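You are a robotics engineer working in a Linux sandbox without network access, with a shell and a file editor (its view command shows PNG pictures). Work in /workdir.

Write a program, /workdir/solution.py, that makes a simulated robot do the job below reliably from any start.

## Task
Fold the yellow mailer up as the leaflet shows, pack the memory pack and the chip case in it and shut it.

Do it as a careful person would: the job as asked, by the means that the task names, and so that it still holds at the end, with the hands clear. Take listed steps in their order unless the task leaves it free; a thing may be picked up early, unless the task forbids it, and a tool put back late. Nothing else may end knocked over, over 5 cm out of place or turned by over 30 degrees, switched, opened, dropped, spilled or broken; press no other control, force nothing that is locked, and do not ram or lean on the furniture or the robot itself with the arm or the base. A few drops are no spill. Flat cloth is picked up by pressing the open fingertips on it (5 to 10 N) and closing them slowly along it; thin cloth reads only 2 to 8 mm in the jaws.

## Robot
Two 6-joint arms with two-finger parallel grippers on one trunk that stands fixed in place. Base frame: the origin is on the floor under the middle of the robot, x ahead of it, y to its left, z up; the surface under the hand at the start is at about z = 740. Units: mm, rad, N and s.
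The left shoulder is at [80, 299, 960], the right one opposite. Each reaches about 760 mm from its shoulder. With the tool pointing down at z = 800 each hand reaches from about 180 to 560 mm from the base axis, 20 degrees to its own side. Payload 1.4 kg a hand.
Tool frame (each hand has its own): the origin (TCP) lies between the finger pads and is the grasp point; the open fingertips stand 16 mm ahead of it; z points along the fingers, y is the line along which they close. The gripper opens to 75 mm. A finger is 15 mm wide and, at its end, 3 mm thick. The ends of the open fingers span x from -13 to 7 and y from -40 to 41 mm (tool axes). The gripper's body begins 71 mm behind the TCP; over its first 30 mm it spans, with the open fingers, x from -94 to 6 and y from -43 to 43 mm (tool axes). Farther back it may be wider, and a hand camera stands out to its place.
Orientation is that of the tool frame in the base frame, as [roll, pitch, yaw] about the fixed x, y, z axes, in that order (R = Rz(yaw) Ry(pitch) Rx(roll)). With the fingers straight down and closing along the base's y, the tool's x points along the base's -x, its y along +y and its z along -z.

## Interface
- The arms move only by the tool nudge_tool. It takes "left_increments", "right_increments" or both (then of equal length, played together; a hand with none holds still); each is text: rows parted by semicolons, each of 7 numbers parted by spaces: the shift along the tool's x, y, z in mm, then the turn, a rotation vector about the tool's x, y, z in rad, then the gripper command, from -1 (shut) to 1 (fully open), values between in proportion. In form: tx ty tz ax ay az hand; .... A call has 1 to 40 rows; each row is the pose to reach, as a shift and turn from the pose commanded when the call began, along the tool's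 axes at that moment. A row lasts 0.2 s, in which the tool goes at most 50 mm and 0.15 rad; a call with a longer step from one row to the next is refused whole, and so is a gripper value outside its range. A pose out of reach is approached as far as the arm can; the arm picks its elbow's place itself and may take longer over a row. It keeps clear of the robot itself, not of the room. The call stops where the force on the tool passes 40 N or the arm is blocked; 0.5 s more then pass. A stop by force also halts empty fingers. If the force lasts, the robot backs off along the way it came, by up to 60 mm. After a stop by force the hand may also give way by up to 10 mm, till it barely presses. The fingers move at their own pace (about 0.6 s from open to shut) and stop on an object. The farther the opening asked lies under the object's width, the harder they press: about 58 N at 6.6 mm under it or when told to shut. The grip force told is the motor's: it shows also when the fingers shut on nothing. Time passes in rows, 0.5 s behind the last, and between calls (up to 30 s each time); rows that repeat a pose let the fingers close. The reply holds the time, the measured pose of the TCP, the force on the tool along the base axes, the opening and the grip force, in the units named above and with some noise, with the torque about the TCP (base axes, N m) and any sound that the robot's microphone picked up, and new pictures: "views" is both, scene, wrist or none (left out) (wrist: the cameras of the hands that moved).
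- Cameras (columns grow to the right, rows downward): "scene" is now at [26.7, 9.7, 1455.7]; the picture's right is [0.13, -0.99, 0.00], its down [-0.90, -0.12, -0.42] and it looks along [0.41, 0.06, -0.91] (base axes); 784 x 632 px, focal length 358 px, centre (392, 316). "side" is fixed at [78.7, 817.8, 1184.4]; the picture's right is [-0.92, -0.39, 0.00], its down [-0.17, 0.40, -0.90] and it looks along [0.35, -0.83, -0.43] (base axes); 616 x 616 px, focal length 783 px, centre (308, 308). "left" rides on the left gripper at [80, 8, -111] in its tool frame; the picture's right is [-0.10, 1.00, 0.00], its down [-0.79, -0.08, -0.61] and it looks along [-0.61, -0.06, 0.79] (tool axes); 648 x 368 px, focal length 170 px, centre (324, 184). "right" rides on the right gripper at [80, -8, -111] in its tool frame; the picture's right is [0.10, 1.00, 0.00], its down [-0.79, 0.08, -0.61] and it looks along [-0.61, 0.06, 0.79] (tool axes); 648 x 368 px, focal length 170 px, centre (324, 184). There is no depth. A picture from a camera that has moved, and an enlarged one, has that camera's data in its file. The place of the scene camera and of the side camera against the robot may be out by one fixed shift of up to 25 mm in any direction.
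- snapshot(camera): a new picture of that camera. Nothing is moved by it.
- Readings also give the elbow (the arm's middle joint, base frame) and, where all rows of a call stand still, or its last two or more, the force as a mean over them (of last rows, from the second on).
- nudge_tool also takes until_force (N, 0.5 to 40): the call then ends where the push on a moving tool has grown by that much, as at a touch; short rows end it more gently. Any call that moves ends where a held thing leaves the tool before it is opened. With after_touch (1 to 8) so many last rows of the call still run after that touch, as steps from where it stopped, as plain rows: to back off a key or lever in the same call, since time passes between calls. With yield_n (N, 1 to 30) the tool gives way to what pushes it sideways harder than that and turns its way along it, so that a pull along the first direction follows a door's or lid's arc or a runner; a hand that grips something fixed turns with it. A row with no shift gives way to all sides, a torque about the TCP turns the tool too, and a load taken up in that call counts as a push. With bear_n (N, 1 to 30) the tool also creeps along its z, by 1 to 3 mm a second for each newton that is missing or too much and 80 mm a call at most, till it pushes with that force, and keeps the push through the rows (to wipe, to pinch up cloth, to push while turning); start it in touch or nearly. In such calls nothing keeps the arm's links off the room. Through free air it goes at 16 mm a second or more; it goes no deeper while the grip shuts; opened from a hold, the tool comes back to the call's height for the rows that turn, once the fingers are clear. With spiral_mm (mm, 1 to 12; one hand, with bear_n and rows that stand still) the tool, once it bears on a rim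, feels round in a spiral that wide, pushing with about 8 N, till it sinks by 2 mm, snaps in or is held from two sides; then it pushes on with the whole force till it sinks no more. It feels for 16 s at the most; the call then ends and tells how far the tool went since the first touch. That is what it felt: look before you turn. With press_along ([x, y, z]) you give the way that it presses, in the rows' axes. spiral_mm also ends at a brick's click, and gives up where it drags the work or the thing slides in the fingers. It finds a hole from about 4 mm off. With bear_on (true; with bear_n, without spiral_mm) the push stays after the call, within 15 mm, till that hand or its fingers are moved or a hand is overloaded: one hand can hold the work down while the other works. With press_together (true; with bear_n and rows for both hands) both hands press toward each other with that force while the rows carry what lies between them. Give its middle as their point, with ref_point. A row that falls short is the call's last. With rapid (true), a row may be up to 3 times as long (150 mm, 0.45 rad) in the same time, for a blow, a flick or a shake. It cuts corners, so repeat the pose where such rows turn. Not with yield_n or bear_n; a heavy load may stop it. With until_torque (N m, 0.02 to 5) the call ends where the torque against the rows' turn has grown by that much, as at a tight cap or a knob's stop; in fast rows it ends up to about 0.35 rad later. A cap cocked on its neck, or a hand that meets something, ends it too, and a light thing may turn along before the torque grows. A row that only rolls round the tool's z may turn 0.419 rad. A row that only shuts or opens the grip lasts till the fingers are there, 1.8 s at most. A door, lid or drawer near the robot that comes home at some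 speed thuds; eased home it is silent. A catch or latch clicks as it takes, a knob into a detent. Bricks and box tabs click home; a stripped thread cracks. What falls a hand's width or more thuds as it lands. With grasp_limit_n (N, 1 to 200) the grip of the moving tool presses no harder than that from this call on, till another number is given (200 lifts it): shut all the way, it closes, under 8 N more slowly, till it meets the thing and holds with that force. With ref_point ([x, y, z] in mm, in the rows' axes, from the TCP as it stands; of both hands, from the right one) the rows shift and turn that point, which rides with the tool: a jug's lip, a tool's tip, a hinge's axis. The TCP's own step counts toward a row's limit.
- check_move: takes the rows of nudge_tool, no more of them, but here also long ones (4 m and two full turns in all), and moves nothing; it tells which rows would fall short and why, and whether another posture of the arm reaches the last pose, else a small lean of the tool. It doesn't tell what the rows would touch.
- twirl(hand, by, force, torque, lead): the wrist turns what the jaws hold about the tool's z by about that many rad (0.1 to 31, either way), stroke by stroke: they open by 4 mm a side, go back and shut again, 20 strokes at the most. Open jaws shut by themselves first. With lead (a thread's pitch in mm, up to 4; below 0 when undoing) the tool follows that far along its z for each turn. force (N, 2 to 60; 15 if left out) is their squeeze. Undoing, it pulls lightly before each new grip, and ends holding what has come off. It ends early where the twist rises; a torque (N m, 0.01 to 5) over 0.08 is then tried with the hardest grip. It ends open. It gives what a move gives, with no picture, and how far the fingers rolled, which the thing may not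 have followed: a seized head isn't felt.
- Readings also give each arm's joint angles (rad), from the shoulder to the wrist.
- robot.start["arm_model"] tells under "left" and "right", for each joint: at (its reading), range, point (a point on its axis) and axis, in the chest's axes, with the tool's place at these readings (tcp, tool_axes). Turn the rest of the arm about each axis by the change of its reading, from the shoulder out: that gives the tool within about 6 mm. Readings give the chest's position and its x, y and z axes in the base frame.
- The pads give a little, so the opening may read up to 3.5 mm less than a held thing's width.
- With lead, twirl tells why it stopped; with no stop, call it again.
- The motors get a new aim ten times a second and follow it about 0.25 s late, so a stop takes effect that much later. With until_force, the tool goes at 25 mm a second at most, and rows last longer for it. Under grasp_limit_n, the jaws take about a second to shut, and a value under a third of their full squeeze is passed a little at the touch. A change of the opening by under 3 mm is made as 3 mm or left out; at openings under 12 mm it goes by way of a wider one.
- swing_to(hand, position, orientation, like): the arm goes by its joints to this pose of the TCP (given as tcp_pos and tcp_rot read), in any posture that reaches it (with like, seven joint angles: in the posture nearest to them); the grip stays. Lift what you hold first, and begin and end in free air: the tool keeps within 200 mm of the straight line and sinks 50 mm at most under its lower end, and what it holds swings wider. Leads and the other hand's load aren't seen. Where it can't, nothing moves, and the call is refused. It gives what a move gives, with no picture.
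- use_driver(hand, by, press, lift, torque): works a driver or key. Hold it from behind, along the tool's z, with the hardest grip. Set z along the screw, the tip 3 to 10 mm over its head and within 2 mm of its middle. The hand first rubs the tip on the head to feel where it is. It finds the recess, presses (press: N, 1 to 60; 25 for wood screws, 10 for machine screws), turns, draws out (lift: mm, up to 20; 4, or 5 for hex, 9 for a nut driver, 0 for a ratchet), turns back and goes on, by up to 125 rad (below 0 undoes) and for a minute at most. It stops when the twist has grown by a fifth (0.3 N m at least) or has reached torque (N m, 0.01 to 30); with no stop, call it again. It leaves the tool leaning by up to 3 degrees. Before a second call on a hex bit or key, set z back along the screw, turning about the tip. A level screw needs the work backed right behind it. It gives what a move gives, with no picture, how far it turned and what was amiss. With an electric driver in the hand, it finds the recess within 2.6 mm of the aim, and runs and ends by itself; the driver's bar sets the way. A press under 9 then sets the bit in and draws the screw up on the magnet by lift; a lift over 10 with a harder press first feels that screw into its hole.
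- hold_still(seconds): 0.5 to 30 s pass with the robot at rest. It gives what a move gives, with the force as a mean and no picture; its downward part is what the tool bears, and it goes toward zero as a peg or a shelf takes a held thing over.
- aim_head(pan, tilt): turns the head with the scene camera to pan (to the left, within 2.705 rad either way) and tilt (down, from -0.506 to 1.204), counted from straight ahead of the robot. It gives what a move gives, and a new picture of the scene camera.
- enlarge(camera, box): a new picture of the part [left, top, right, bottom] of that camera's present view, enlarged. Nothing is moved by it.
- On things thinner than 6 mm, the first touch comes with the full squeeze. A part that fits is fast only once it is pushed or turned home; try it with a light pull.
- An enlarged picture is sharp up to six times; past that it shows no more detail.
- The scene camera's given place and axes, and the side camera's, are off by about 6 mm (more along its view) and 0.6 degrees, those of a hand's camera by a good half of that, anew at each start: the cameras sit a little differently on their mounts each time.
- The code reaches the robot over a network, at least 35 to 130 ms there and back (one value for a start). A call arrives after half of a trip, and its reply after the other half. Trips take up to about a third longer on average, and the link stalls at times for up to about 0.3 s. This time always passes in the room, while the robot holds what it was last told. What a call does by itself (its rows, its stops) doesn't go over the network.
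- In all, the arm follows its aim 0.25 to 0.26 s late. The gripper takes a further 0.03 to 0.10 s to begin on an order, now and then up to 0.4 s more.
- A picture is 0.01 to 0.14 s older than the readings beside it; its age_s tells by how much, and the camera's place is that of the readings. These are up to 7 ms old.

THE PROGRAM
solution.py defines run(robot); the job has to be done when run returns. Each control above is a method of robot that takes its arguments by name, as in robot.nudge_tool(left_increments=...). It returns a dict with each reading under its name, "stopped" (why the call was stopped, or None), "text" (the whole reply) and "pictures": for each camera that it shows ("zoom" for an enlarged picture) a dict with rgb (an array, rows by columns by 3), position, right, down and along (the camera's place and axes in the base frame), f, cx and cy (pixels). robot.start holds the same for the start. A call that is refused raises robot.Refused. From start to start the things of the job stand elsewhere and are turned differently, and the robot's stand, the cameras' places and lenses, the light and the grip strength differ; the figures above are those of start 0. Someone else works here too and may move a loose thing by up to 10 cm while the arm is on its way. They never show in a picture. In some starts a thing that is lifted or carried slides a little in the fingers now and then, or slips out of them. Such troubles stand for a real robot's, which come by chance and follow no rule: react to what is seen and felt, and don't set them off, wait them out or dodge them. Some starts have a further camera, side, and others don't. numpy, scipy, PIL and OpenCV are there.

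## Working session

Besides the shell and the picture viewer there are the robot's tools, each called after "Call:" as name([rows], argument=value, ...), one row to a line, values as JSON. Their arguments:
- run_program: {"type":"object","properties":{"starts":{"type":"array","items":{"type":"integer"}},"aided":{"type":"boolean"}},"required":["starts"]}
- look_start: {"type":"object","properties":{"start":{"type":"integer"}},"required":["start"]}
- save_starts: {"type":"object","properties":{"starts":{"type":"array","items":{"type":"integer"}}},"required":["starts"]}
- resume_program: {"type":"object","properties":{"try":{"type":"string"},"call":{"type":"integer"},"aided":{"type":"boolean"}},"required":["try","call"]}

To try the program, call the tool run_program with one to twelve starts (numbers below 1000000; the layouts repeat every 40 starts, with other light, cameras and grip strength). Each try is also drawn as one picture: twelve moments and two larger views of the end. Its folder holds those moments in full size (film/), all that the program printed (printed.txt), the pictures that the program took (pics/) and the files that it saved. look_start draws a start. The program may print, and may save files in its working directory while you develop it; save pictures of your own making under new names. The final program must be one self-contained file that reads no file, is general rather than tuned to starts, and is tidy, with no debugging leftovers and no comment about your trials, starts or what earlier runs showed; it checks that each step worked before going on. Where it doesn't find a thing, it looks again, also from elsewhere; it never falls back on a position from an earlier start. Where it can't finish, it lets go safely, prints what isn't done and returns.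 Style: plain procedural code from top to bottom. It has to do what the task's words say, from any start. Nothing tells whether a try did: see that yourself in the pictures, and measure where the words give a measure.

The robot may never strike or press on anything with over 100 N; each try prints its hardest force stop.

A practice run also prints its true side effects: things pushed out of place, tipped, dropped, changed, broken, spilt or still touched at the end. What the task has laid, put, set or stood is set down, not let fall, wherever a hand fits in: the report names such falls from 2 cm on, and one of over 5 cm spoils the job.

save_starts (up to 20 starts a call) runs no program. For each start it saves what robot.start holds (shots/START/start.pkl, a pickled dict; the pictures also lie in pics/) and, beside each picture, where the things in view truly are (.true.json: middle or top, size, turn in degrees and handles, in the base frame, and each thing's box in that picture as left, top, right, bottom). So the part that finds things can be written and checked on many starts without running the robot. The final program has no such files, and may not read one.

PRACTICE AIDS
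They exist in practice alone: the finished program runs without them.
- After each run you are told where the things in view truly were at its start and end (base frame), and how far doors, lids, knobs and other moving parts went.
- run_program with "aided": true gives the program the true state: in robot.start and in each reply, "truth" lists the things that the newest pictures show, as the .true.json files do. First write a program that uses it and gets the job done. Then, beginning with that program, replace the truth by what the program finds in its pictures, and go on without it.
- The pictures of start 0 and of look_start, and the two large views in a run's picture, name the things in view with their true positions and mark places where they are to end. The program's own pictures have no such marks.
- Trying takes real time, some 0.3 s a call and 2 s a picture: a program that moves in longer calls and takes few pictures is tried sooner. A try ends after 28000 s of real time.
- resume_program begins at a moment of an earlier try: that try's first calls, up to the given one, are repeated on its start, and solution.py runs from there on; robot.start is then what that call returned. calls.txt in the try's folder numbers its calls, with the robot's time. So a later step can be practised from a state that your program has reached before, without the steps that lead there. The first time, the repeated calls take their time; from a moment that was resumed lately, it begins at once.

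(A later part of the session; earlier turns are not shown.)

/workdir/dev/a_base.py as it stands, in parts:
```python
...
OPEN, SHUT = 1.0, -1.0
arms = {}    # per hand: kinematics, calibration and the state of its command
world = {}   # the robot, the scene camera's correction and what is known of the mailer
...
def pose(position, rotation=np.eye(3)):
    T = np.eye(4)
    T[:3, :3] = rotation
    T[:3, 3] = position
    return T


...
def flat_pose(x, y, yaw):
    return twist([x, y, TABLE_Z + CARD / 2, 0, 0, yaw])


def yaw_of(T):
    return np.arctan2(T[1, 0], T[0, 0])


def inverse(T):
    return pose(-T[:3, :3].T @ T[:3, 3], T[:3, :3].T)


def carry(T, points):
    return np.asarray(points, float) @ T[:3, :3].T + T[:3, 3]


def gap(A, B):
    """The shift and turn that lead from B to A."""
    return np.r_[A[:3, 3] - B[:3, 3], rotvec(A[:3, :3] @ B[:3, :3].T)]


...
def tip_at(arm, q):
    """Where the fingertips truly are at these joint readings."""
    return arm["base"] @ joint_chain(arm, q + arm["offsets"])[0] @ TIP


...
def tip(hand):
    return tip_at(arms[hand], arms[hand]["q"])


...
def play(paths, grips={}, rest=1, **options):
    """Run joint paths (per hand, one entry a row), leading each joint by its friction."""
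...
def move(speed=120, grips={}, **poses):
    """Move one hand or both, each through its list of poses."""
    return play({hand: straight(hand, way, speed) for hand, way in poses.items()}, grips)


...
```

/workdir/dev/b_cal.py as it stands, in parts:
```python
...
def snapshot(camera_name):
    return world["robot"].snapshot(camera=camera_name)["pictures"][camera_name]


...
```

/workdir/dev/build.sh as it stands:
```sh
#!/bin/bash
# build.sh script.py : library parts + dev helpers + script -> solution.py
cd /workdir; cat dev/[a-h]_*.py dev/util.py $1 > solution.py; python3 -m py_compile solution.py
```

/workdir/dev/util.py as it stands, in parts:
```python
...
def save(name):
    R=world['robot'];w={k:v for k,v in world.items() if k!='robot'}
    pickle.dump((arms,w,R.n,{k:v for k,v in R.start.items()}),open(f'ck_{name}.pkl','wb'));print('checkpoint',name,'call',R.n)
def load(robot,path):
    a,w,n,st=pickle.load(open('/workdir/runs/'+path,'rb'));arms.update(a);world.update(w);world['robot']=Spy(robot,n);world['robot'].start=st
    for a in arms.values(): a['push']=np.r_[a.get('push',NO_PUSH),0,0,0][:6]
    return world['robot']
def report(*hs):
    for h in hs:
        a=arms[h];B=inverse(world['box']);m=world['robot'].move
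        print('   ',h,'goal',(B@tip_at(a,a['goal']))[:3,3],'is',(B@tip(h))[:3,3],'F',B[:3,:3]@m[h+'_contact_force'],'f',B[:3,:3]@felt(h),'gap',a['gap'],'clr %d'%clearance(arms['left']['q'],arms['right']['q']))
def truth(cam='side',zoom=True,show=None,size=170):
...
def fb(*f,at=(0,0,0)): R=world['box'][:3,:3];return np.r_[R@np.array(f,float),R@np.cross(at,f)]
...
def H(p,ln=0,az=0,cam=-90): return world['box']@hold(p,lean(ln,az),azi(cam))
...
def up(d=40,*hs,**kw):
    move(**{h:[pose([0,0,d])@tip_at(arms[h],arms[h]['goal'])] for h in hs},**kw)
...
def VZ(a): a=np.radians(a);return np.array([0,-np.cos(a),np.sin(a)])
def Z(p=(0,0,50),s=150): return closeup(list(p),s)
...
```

View /tmp/m.png

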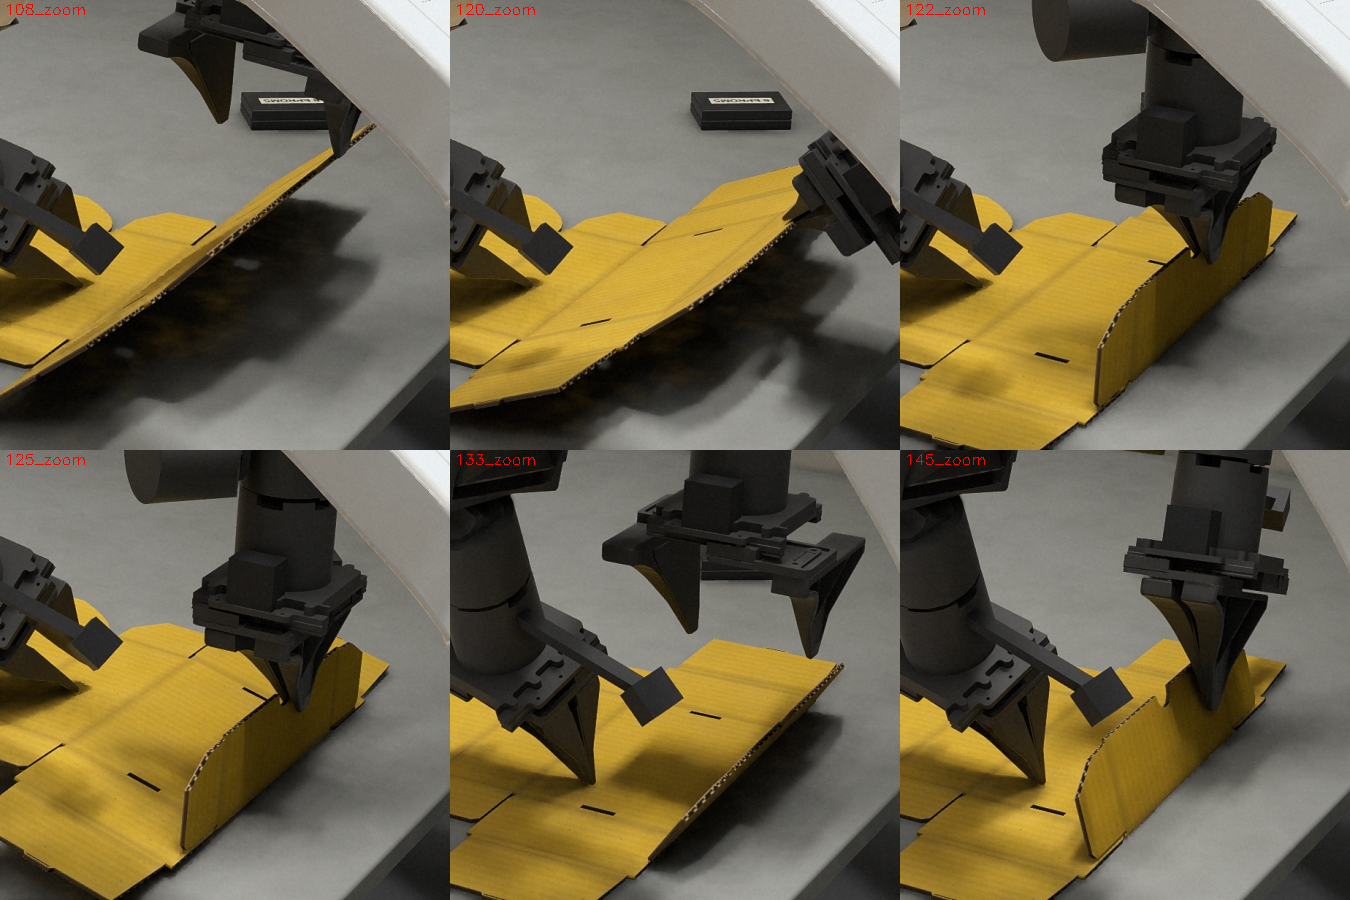

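```bash
cd /workdir
cat >> dev/util.py <<'E'
def insist(*hs,n=3,within=1.5):
    for _ in range(n):
        off=[h for h in hs if np.linalg.norm(gap(tip_at(arms[h],arms[h]['goal']),tip(h))[:3])>within]
        if not off: return
        for h in off: a=arms[h];a['trim']=a['trim']+(a['goal']-a['q'])
        play({h:[(arms[h]['goal'],arms[h]['push'])] for h in off})
def untrim(*hs):
    for h in hs: arms[h]['trim']=np.zeros(6)
def truebox():
    "floor pose from the truth of the parts in view (any folding)"
    R=world['robot'];R.truth={};R.snapshot(camera='scene')
    if 'side' in R.start['pictures']: R.snapshot(camera='side')
    P={'front wall':(0,-51.5),'back wall':(0,51.5),'left outer wall':(-90.8,0),'right outer wall':(90.8,0)}
    a=[(*P[n],) for n in P if n in R.truth]+[(0,0)];b=[R.truth[n]['pivot'][:2] for n in P if n in R.truth]+[R.truth['']['centre'][:2]]
    y=np.radians(R.truth['']['yaw'])
    f=least_squares(lambda x:np.r_[(carry(flat_pose(*x),np.c_[a,np.zeros(len(a))])[:,:2]-b).ravel(),(x[2]-y)*60],[*b[-1],y])
    B=flat_pose(*f.x);print('  box',B[:3,3],'%.1f'%np.degrees(yaw_of(B)),'tilt',R.truth['']['tilt'],'moved',(inverse(world['box'])@B)[:2,3],'%.1f'%np.degrees(yaw_of(inverse(world['box'])@B)),'res %.1f'%np.abs(f.fun).max());return B
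E
cat > dev/x2.py <<'E'
def run(robot):
    robot=load(robot,'040_start3/ck_b.pkl');B=world['box']=truebox()
    F=lambda w,s=50,f=0:(H(np.array([55,-51.5,0])+s*VZ(w)+4.5*VZ(w-90),20,-10,0),fb(*(f*VZ(w+90))))
    move(right=[pose([0,0,40])@F(35)[0]],grips=dict(right=SHUT));move(right=[F(35)])
    move(60,right=[F(55),F(75,f=.7),F(90,f=1.5),F(105,f=2)]);insist('right');report('right');Z()
    for w in(115,125,135,145,155):
        move(60,right=[F(w,f=2)]);report('right');insist('right');report('right');Z([0,-40,25],100)
    robot.hold_still(seconds=5);Z();untrim('right')
    move(60,right=[F(x) for x in(130,110,90,70,60)]);up(50,'right');Z()
    save('c')
E
dev/build.sh dev/x2.py
```

```text
(no output)
```

Call:
resume_program(try="040_start3", call=104, aided=true)

```text
start 3: the program ran to its end; ended at 189 s after 31 calls; force stops 0; side effects: mailer is still touched; picture: runs/041_start3/film.png
truly, at the start (base frame, mm): yellow mailer middle [456.0, -36.0, 741.0], turned -83.0 degrees; memory pack middle [476.0, 263.0, 748.0], turned 97.0 degrees; yellow mailer inside top [460.0, -35.0, 743.0], turned -83.0 degrees; chip case middle [499.0, -374.0, 748.0], turned 36.0 degrees; yellow mailer left inner wall middle [434.0, 148.0, 741.0], turned to -0.0 degrees (shut 90.0, open 0.0); yellow mailer right inner wall middle [479.0, -220.0, 741.0], turned to -0.0 degrees (shut 90.0, open 0.0)
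truly, at the end (base frame, mm): yellow mailer middle [391.0, 4.0, 741.0], turned -87.0 degrees; memory pack middle [476.0, 263.0, 748.0], turned 97.0 degrees; yellow mailer inside top [395.0, 4.0, 743.0], turned -87.0 degrees; chip case middle [499.0, -374.0, 748.0], turned 36.0 degrees; yellow mailer left outer wall middle [384.0, 124.0, 742.0], turned to 0.1 degrees (shut 90.0, open 0.0); yellow mailer left back ear middle [465.0, 118.0, 742.0], turned to 0.2 degrees (shut 90.0, open 0.0); yellow mailer back wall middle [472.0, 8.0, 742.0], turned to 0.0 degrees (shut 90.0, open 0.0); yellow mailer right front ear middle [333.0, -104.0, 771.0], turned to -39.7 degrees (shut 90.0, open 0.0); yellow mailer front wall middle [342.0, 1.0, 771.0], turned to 94.2 degrees (shut 90.0, open 0.0); yellow mailer left wall top middle [383.0, 157.0, 742.0], turned to 0.9 degrees (shut 90.0, open 0.0); yellow mailer left front ear middle [322.0, 105.0, 771.0], turned to -39.7 degrees (shut 90.0, open 0.0); yellow mailer left inner wall middle [381.0, 189.0, 742.0], turned to -0.0 degrees (shut 90.0, open 0.0); yellow mailer left lid wing middle [546.0, 114.0, 742.0], turned to 0.2 degrees (shut 90.0, open 0.0); yellow mailer right outer wall middle [398.0, -117.0, 742.0], turned to 0.1 degrees (shut 90.0, open 0.0); yellow mailer lid middle [551.0, 13.0, 742.0], turned to -0.0 degrees (shut 90.0, open 0.0); yellow mailer right wall top middle [400.0, -149.0, 742.0], turned to 0.9 degrees (shut 90.0, open 0.0)
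truly, parts that move: yellow mailer left inner wall turns from 90 (shut) to 0 (open) degrees: -0 at the start, -0 to -0 on the way, -0 at the end; yellow mailer right inner wall turns from 90 (shut) to 0 (open) degrees: -0 at the start, -0 to -0 on the way, -0 at the end; yellow mailer right outer wall turns from 90 (shut) to 0 (open) degrees: 0 at the start, 0 to 1.1 on the way, 0.1 at the end; yellow mailer left outer wall turns from 90 (shut) to 0 (open) degrees: -0 at the start, -0 to 1.2 on the way, 0.1 at the end; yellow mailer right wall top turns from 90 (shut) to 0 (open) degrees: 1.1 at the start, 0.9 to 1.1 on the way, 0.9 at the end; yellow mailer left wall top turns from 90 (shut) to 0 (open) degrees: 1 at the start, 0.9 to 1 on the way, 0.9 at the end; yellow mailer right back ear turns from 90 (shut) to 0 (open) degrees: 0.1 at the start, 0.1 to 1 on the way, 1 at the end; yellow mailer left back ear turns from 90 (shut) to 0 (open) degrees: 0.2 at the start, 0.2 to 0.2 on the way, 0.2 at the end
  box [390.4   4.2 741.4] -87.2 tilt 0 moved [-4.5  2.3] 1.3 res 0.5
    right goal [ 55.  -42.9  49.5] is [ 56.1 -46.5  47.1] F [ 1.3 -5.9 -0.7] f [0.6 3.7 1.2] gap 0.0 clr 82
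  Z113 fw=98.9 lwt=1 row=0.9 rwt=0.9
    right goal [ 55.  -34.4  47.2] is [ 55.4 -37.9  47.9] F [  3.5 -11.    0.5] f [0.6 3.5 0.7] gap 0.0 clr 77
    right goal [ 55.  -34.4  47.2] is [ 55.4 -35.3  47.5] F [  4.1 -11.    0.9] f [0.5 4.  0. ] gap 0.0 clr 76
  Z117 fw=111.6 lwt=0.9 rbe=1 row=0.8 rwt=0.9
    right goal [ 55.  -26.5  43.5] is [ 55.5 -26.9  43.5] F [ 3.  -9.9  1.5] f [0.5 3.7 0.1] gap 0.0 clr 70
    right goal [ 55.  -26.5  43.5] is [ 55.5 -26.9  43.5] F [ 3.  -9.9  1.5] f [0.5 3.7 0.1] gap 0.0 clr 70
  Z119 fw=122.8 lwt=0.9 rbe=1 row=0.8 rwt=0.9
    right goal [ 55.  -19.3  38.5] is [ 55.5 -20.1  38.5] F [  2.8 -10.6   1.5] f [ 0.3  3.7 -0.7] gap 0.0 clr 65
    right goal [ 55.  -19.3  38.5] is [ 55.5 -20.1  38.5] F [  2.8 -10.6   1.5] f [ 0.3  3.7 -0.7] gap 0.0 clr 65
  Z121 fw=132.7 lwt=0.9 rbe=1 rwt=0.9
    right goal [ 55.  -13.1  32.4] is [ 55.3 -16.9  35.3] F [  4.1 -12.5   5.1] f [-0.5  4.6 -3.8] gap 0.0 clr 61
    right goal [ 55.  -13.1  32.4] is [ 54.9 -14.2  32.7] F [-0.6 -3.7  8.1] f [ -2.3   7.8 -12.3] gap 0.0 clr 61
  Z126 fw=141.7 lfe=-13.9 lwt=0.9 rbe=1 rfe=-13.9 rwt=0.9
    right goal [55.  -8.1 25.2] is [ 55.3 -12.4  30.4] F [  3.1 -11.4  12.3] f [ -2.3   7.8 -12.5] gap 0.0 clr 60
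    right goal [55.  -8.1 25.2] is [55.3 -8.2 24.1] F [  5.4 -13.5  12.2] f [ -1.8   7.8 -11.8] gap 0.0 clr 58
  Z130 fw=153.9 lfe=-52.2 lwt=0.9 rbe=1 rfe=-52.2 rwt=0.9
  Z132 fw=159.4 lfe=-72.8 lwt=0.9 rbe=1 rfe=-72.8 rwt=0.9
  Z135 fw=94.2 lfe=-39.7 lwt=0.9 rfe=-39.7 rwt=0.9
checkpoint c call 135
```

```bash
cd /workdir
cat > dev/x2.py <<'E'
def run(robot):
    robot=load(robot,'041_start3/ck_c.pkl');B=world['box']
    F=lambda w,s=45,f=0:(H(np.array([55,-51.5,0])+s*VZ(w)+4.5*VZ(w+90),20,-10,0),fb(*(f*VZ(w-90))))
    move(right=[pose([0,0,45])@F(115)[0]]);move(right=[F(115)])
    for w in(80,65,50,38):
        move(60,right=[F(x,f=1.5) for x in np.linspace(95,w,4)]);insist('right');report('right');robot.hold_still(seconds=4);Z();untrim('right')
        move(40,right=[F(x) for x in np.linspace(w,115,5)]);Z()
    robot.hold_still(seconds=20);Z()
E
dev/build.sh dev/x2.py
```

```text
(no output)
```

Call:
resume_program(try="041_start3", call=135, aided=true)

```text
start 3: the program ran to its end; ended at 258 s after 33 calls; force stops 0; side effects: mailer is still touched; picture: runs/042_start3/film.png
truly, at the start (base frame, mm): yellow mailer middle [456.0, -36.0, 741.0], turned -83.0 degrees; memory pack middle [476.0, 263.0, 748.0], turned 97.0 degrees; yellow mailer inside top [460.0, -35.0, 743.0], turned -83.0 degrees; chip case middle [499.0, -374.0, 748.0], turned 36.0 degrees; yellow mailer left inner wall middle [434.0, 148.0, 741.0], turned to -0.0 degrees (shut 90.0, open 0.0); yellow mailer right inner wall middle [479.0, -220.0, 741.0], turned to -0.0 degrees (shut 90.0, open 0.0)
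truly, at the end (base frame, mm): yellow mailer middle [388.0, 4.0, 741.0], turned -88.0 degrees; memory pack middle [476.0, 263.0, 748.0], turned 97.0 degrees; yellow mailer inside top [392.0, 4.0, 743.0], turned -88.0 degrees; chip case middle [499.0, -374.0, 748.0], turned 36.0 degrees; yellow mailer left outer wall middle [384.0, 124.0, 742.0], turned to 0.1 degrees (shut 90.0, open 0.0); yellow mailer right front ear middle [323.0, -105.0, 767.0], turned to -31.5 degrees (shut 90.0, open 0.0); yellow mailer front wall middle [331.0, 2.0, 770.0], turned to 80.1 degrees (shut 90.0, open 0.0); yellow mailer left back ear middle [464.0, 116.0, 742.0], turned to 0.2 degrees (shut 90.0, open 0.0); yellow mailer right outer wall middle [392.0, -117.0, 742.0], turned to 0.2 degrees (shut 90.0, open 0.0); yellow mailer back wall middle [469.0, 6.0, 742.0], turned to 0.2 degrees (shut 90.0, open 0.0); yellow mailer left wall top middle [383.0, 157.0, 742.0], turned to 0.9 degrees (shut 90.0, open 0.0); yellow mailer left front ear middle [314.0, 106.0, 767.0], turned to -39.6 degrees (shut 90.0, open 0.0); yellow mailer right wall top middle [393.0, -149.0, 742.0], turned to 0.8 degrees (shut 90.0, open 0.0); yellow mailer right back ear middle [471.0, -104.0, 742.0], turned to 0.9 degrees (shut 90.0, open 0.0); yellow mailer left inner wall middle [382.0, 189.0, 742.0], turned to -0.0 degrees (shut 90.0, open 0.0); yellow mailer right inner wall middle [393.0, -181.0, 742.0], turned to -0.0 degrees (shut 90.0, open 0.0)
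truly, parts that move: yellow mailer left inner wall turns from 90 (shut) to 0 (open) degrees: -0 at the start, -0 to -0 on the way, -0 at the end; yellow mailer right inner wall turns from 90 (shut) to 0 (open) degrees: -0 at the start, -0 to -0 on the way, -0 at the end; yellow mailer left outer wall turns from 90 (shut) to 0 (open) degrees: 0.2 at the start, 0 to 0.2 on the way, 0.1 at the end; yellow mailer left back ear turns from 90 (shut) to 0 (open) degrees: 0.2 at the start, 0.2 to 0.2 on the way, 0.2 at the end; yellow mailer front wall turns from 90 (shut) to 0 (open) degrees: 57.2 at the start, 57.2 to 159.4 on the way, 80.1 at the end; yellow mailer back wall turns from 90 (shut) to 0 (open) degrees: 0 at the start, 0 to 1 on the way, 0.2 at the end; yellow mailer left wall top turns from 90 (shut) to 0 (open) degrees: 1 at the start, 0.9 to 1 on the way, 0.9 at the end; yellow mailer left front ear turns from 90 (shut) to 0 (open) degrees: 0.2 at the start, -72.8 to 0.2 on the way, -39.6 at the end
    right goal [ 55.  -54.9  45.1] is [ 55.7 -55.6  44.9] F [-3.   8.2 -2.3] f [-0.3 -1.  -1.4] gap 0.0 clr 88
  Z140 fw=79.9 lfe=-39.7 lwt=0.9 rfe=-39.6 rwt=0.8
  Z142 fw=80.1 lfe=-39.7 lwt=0.9 rbe=1 rfe=-39.5 rwt=0.8
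    right goal [ 55.  -66.4  42.7] is [ 54.7 -60.9  44.4] F [-1.8  7.7 -3.5] f [ 0.  -6.5  3. ] gap 0.0 clr 93
  Z148 bw=1 fw=75.3 lfe=-39.6 lwt=0.9 rfe=-37.7 rwt=0.8
  Z150 fw=80 lfe=-39.3 lwt=0.9 rbe=1 rfe=-37.6 rwt=0.8
    right goal [ 55.  -77.   37.4] is [ 56.1 -63.4  43.4] F [2.1 9.9 7. ] f [-4.4 -9.  -5.7] gap 0.0 clr 96
  Z156 bw=1 fw=74.3 lfe=-38.4 lwt=0.9 rfe=-36 rwt=0.8
  Z158 bw=0.3 fw=79.7 lfe=-38 lwt=0.9 rbe=0.9 rfe=-35.9 rwt=0.8
    right goal [ 55.  -84.2  31.3] is [ 57.6 -64.3  41.7] F [ 9.7  8.8 15.2] f [ -9.3  -9.3 -17.1] gap 0.0 clr 98
  Z164 fw=78.1 lfe=-39.7 lwt=0.9 rfe=-31.7 rwt=0.8
  Z166 fw=80.1 lfe=-39.7 lwt=0.9 rbe=0.9 rfe=-31.5 rwt=0.8
  Z168 fw=80.1 lfe=-39.6 lwt=0.9 rbe=0.9 rfe=-31.5 rwt=0.8
```

```bash
cd /workdir; ls; ls dev runs | head -100; cat dev/build.sh
```

```text
__pycache__
dev
pics
runs
shots
solution.py
start0
dev:
__pycache__
a_base.py
b_cal.py
build.sh
e1.py
e2.py
e3.py
kin.py
lib.py
mont.py
off.py
util.py
vis0.py
x1.py
x2.py
x3.py

runs:
003_start3
004_start3
005_start3
006_start14
006_start25
006_start3
007_start25
008_start25
009_start25
010_start30
011_start30
012_start30
013_start30
014_start30
015_start3
016_start3
017_start3
018_start3
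019_start3
020_start3
021_start3
022_start3
023_start3
024_start3
025_start3
026_start3
027_start3
028_start3
029_start3
030_start3
031_start3
032_start3
033_start3
034_start3
035_start3
036_start3
037_start3
038_start3
039_start3
040_start3
041_start3
042_start3
#!/bin/bash
# build.sh script.py : library parts + dev helpers + script -> solution.py
cd /workdir; cat dev/[a-h]_*.py dev/util.py $1 > solution.py; python3 -m py_compile solution.py
```

```bash
cd /workdir; cat dev/a_base.py
```

```text
import cv2
import numpy as np
from scipy.ndimage import map_coordinates
from scipy.optimize import least_squares
from scipy.spatial.transform import Rotation

# ---------------------------------------------------------------- geometry

HANDS = ("left", "right")
TABLE_Z = 740.0
CARD = 2.8
OPEN, SHUT = 1.0, -1.0

arms = {}    # per hand: kinematics, calibration and the state of its command
world = {}   # the robot, the scene camera's correction and what is known of the mailer


class Trouble(Exception):
    """A step did not work and cannot be mended."""


def unit(v):
    return np.asarray(v, float) / np.linalg.norm(v)


def pose(position, rotation=np.eye(3)):
    T = np.eye(4)
    T[:3, :3] = rotation
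    T[:3, 3] = position
    return T


def spin(rotvec):
    return cv2.Rodrigues(np.asarray(rotvec, float))[0]


def rotvec(rotation):
    return Rotation.from_matrix(rotation).as_rotvec()


def twist(x):
    return pose(x[:3], spin(x[3:6]))


def about(point, axis, angle):
    R = spin(np.asarray(axis, float) * angle)
    return pose(point - R @ point, R)


def flat_pose(x, y, yaw):
    return twist([x, y, TABLE_Z + CARD / 2, 0, 0, yaw])


def yaw_of(T):
    return np.arctan2(T[1, 0], T[0, 0])


def inverse(T):
    return pose(-T[:3, :3].T @ T[:3, 3], T[:3, :3].T)


def carry(T, points):
    return np.asarray(points, float) @ T[:3, :3].T + T[:3, 3]


def gap(A, B):
    """The shift and turn that lead from B to A."""
    return np.r_[A[:3, 3] - B[:3, 3], rotvec(A[:3, :3] @ B[:3, :3].T)]


def blend(A, B, t):
    d = gap(B, A) * t
    return pose(A[:3, 3] + d[:3], spin(d[3:]) @ A[:3, :3])


# ---------------------------------------------------------------- arms
# A hand's pose is that of its fingertips' end, with the tool's axes.

JOINTS = [0, 1, 3, 4, 5, 6]
TIP = pose([0.5, 0, 16])
# Joint friction: a joint moves only while its command leads it by this much (rad).
FRICTION = np.array([7.0, 24.5, 15.0, 13.0, 14.0, 14.0]) / 1000
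SAG = np.array([0.0, -3.5, -2.5, 0.0, 0.0, 0.0]) / 1000
STIFFNESS = np.array([80.0, 80.0, 80.0, 10.0, 10.0, 10.0]) * 1000    # N mm / rad
NO_PUSH = np.zeros(6)


def joint_chain(arm, q):
    """The TCP's pose at these joint angles, and its Jacobian."""
    T = np.eye(4)
    axes, points = [], []
    for axis, point, angle in zip(arm["axes"], arm["points"], q - arm["at"]):
        axes.append(T[:3, :3] @ axis)
        points.append(carry(T, point))
        T = T @ about(point, axis, angle)
    T = T @ arm["tcp"]
    return T, np.vstack([np.cross(axes, T[:3, 3] - points).T, np.transpose(axes)])


def solve_chain(arm, T, q):
    """Joint angles near q that put the TCP at T, or None."""
    weight = np.array([1, 1, 1, 300, 300, 300])
    for _ in range(60):
        now, jacobian = joint_chain(arm, q)
        error = gap(T, now) * weight
        if np.abs(error).max() < 0.02:
            return q
        jacobian = jacobian * weight[:, None]
        step = np.linalg.solve(jacobian.T @ jacobian + 4 * np.eye(6), jacobian.T @ error)
        q = q + step * min(1, 0.3 / np.abs(step).max())
    return None


def tip_at(arm, q):
    """Where the fingertips truly are at these joint readings."""
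    return arm["base"] @ joint_chain(arm, q + arm["offsets"])[0] @ TIP


def joints_for(arm, T, q):
    """The joint readings near q at which the fingertips truly are at T, or None out of reach."""
    q = solve_chain(arm, inverse(arm["base"]) @ T @ inverse(TIP), q + arm["offsets"])
    if q is None:
        return None
    q = q - arm["offsets"]
    if np.any(q < arm["range"][:, 0] + 0.04) or np.any(q > arm["range"][:, 1] - 0.04) or q[2] < 0.3:
        return None
    return q


def tip(hand):
    return tip_at(arms[hand], arms[hand]["q"])


def take_readings(reply):
    for hand, arm in arms.items():
        if hand + "_tcp_pos" in reply:
            read = pose(reply[hand + "_tcp_pos"], Rotation.from_euler("xyz", reply[hand + "_tcp_rot"]).as_matrix())
            rough = np.array(reply[hand + "_joint angles"])[JOINTS]
            q = solve_chain(arm, read, rough)
            arm.update(q=rough if q is None else q, gap=reply[hand + "_finger_gap"])
    return reply


def set_up_arms(robot):
    start = robot.start
    world["robot"] = robot
    chest = pose(start["chest position"], Rotation.from_matrix(np.transpose(start["chest axes"])).as_matrix())
    for hand, side in zip(HANDS, (1, -1)):
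        model = start["arm_model"][hand]
        camera_axes = [[-0.098 * side, -0.787, -0.609], [0.995, -0.077 * side, -0.06 * side], [0, -0.612, 0.791]]
        bracket = inverse(TIP) @ pose([80.4, 7.8 * side, -111], Rotation.from_matrix(camera_axes).as_matrix())
        arms[hand] = dict(
            axes=np.array([chest[:3, :3] @ unit(model["axis"][j]) for j in JOINTS]),
            points=carry(chest, model["point"])[JOINTS],
            at=np.array(model["at"])[JOINTS],
            range=np.array(model["range"])[JOINTS],
            tcp=chest @ pose(model["tcp"], Rotation.from_matrix(np.transpose(model["tool_axes"])).as_matrix()),
            bracket=bracket, mount=bracket, base=np.eye(4), offsets=np.zeros(6), sightings=[], touches=[],
            slack=np.zeros(6), trim=np.zeros(6), push=NO_PUSH, grip=OPEN)
    take_readings(start)
    for arm in arms.values():
        arm.update(goal=arm["q"], command=arm["q"])


def play(paths, grips={}, rest=1, **options):
    """Run joint paths (per hand, one entry a row), leading each joint by its friction."""
    count = max(len(path) for path in paths.values()) + rest
    commands = {}
    for hand, path in paths.items():
        arm = arms[hand]
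        arm["grip"] = grips.get(hand, arm["grip"])
        commands[hand] = [arm["command"]]
        for q, push in path + [path[-1]] * (count - len(path)):
            arm["slack"] = np.clip(arm["slack"] + (q - arm["goal"]) / 0.002, -1, 1)
            arm.update(goal=q, push=push)
            T, jacobian = joint_chain(arm, q + arm["offsets"])
            torque = jacobian.T @ np.r_[push[:3], push[3:] + np.cross(T[:3, :3] @ TIP[:3, 3], push[:3])]
            commands[hand].append(q + SAG + arm["trim"] + FRICTION * arm["slack"] + torque / STIFFNESS)
    rows = []
    for i in range(count):
        steps = [gap(*[joint_chain(arms[hand], q)[0] for q in c[i:i + 2]]) for hand, c in commands.items()]
        parts = int(max(max(np.linalg.norm(d[:3]) / 46, np.linalg.norm(d[3:]) / 0.14) for d in steps)) + 1
        for k in range(1, parts + 1):
            rows.append({hand: c[i] + (c[i + 1] - c[i]) * k / parts for hand, c in commands.items()})
    while rows:
        texts, taken = {hand: [] for hand in paths}, 0
        for row in rows[:40]:
            moves = {hand: inverse(joint_chain(arms[hand], arms[hand]["command"])[0]) @ joint_chain(arms[hand], q)[0]
                     for hand, q in row.items()}
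            if any(np.linalg.norm(rotvec(T[:3, :3])) > 2.4 for T in moves.values()):
                break
            for hand, T in moves.items():
                texts[hand].append(" ".join("%.5f" % x for x in (*T[:3, 3], *rotvec(T[:3, :3]), arms[hand]["grip"])))
            taken += 1
        reply = take_readings(world["robot"].nudge_tool(
            **{hand + "_increments": ";".join(text) for hand, text in texts.items()}, **options))
        for hand, q in rows[taken - 1].items():
            arms[hand]["command"] = q
        rows = rows[taken:]
        world["heard"] = world.get("heard", "") + str(reply.get("sound", ""))
        if reply["stopped"] or "out of reach" in reply["text"]:
            for hand in paths:
                arms[hand].update(goal=arms[hand]["q"], command=arms[hand]["q"], slack=np.zeros(6), trim=np.zeros(6), push=NO_PUSH)
            raise Trouble("the arm was stopped: %s" % reply["stopped"])
    return reply


def straight(hand, poses, speed):
    """The joint path that takes the fingertips straight through these poses at this speed (mm/s)."""
    arm = arms[hand]
    q, path = arm["goal"], []
    last, last_push = tip_at(arm, q), arm["push"]
    for step in poses:
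        T, push = step if isinstance(step, tuple) else (step, NO_PUSH)
        d = gap(T, last)
        length = max(np.linalg.norm(d[:3]), 150 * np.linalg.norm(d[3:]), 2 * np.linalg.norm(push[:3] - last_push[:3]))
        count = int(length / (0.2 * speed)) + 1
        for i in range(1, count + 1):
            q = joints_for(arm, blend(last, T, i / count), q)
            if q is None:
                raise Trouble("the %s hand cannot reach %s" % (hand, np.round(T[:3, 3])))
            path.append((q, last_push + (push - last_push) * i / count))
        last, last_push = T, push
    return path


def move(speed=120, grips={}, **poses):
    """Move one hand or both, each through its list of poses."""
    return play({hand: straight(hand, way, speed) for hand, way in poses.items()}, grips)


def swing(grips={}, **poses):
    """Move one hand or both to a pose by the joints; for free air only."""
    paths = {}
    for hand, T in poses.items():
        arm = arms[hand]
        q = joints_for(arm, T, np.array([0.3, 0.6, 1.5, 0.8, 1.57, 0.0]))
        if q is None:
            raise Trouble("the %s hand cannot reach %s" % (hand, np.round(T[:3, 3])))
        count = int(np.max(np.abs(q - arm["goal"]) / [0.08, 0.08, 0.1, 0.12, 0.12, 0.12])) + 2
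        paths[hand] = [(step, NO_PUSH) for step in np.linspace(arm["goal"], q, count + 1)[1:]]
    return play(paths, grips)


def settle(*hands, within=0.8):
    """Bring hands that are in free air exactly to where they were sent."""
    for _ in range(4):
        off = [h for h in hands if np.linalg.norm(gap(tip_at(arms[h], arms[h]["goal"]), tip(h))[:3]) > within]
        if not off:
            return
        for hand in off:
            arm = arms[hand]
            error = arm["goal"] - arm["q"]
            back = (error * arm["slack"] < 0.001) & (np.abs(error) > 0.0015)
            arm["trim"] = np.where(back, 0.5 * error, arm["trim"] + error)
            arm["slack"] = np.where(back, 0.85 * np.sign(error), arm["slack"])
        play({hand: [(arms[hand]["goal"], NO_PUSH)] for hand in off})


def grip(force=200, **grips):
    return play({hand: [(arms[hand]["goal"], arms[hand]["push"])] for hand in grips}, grips, rest=3, grasp_limit_n=force)
```

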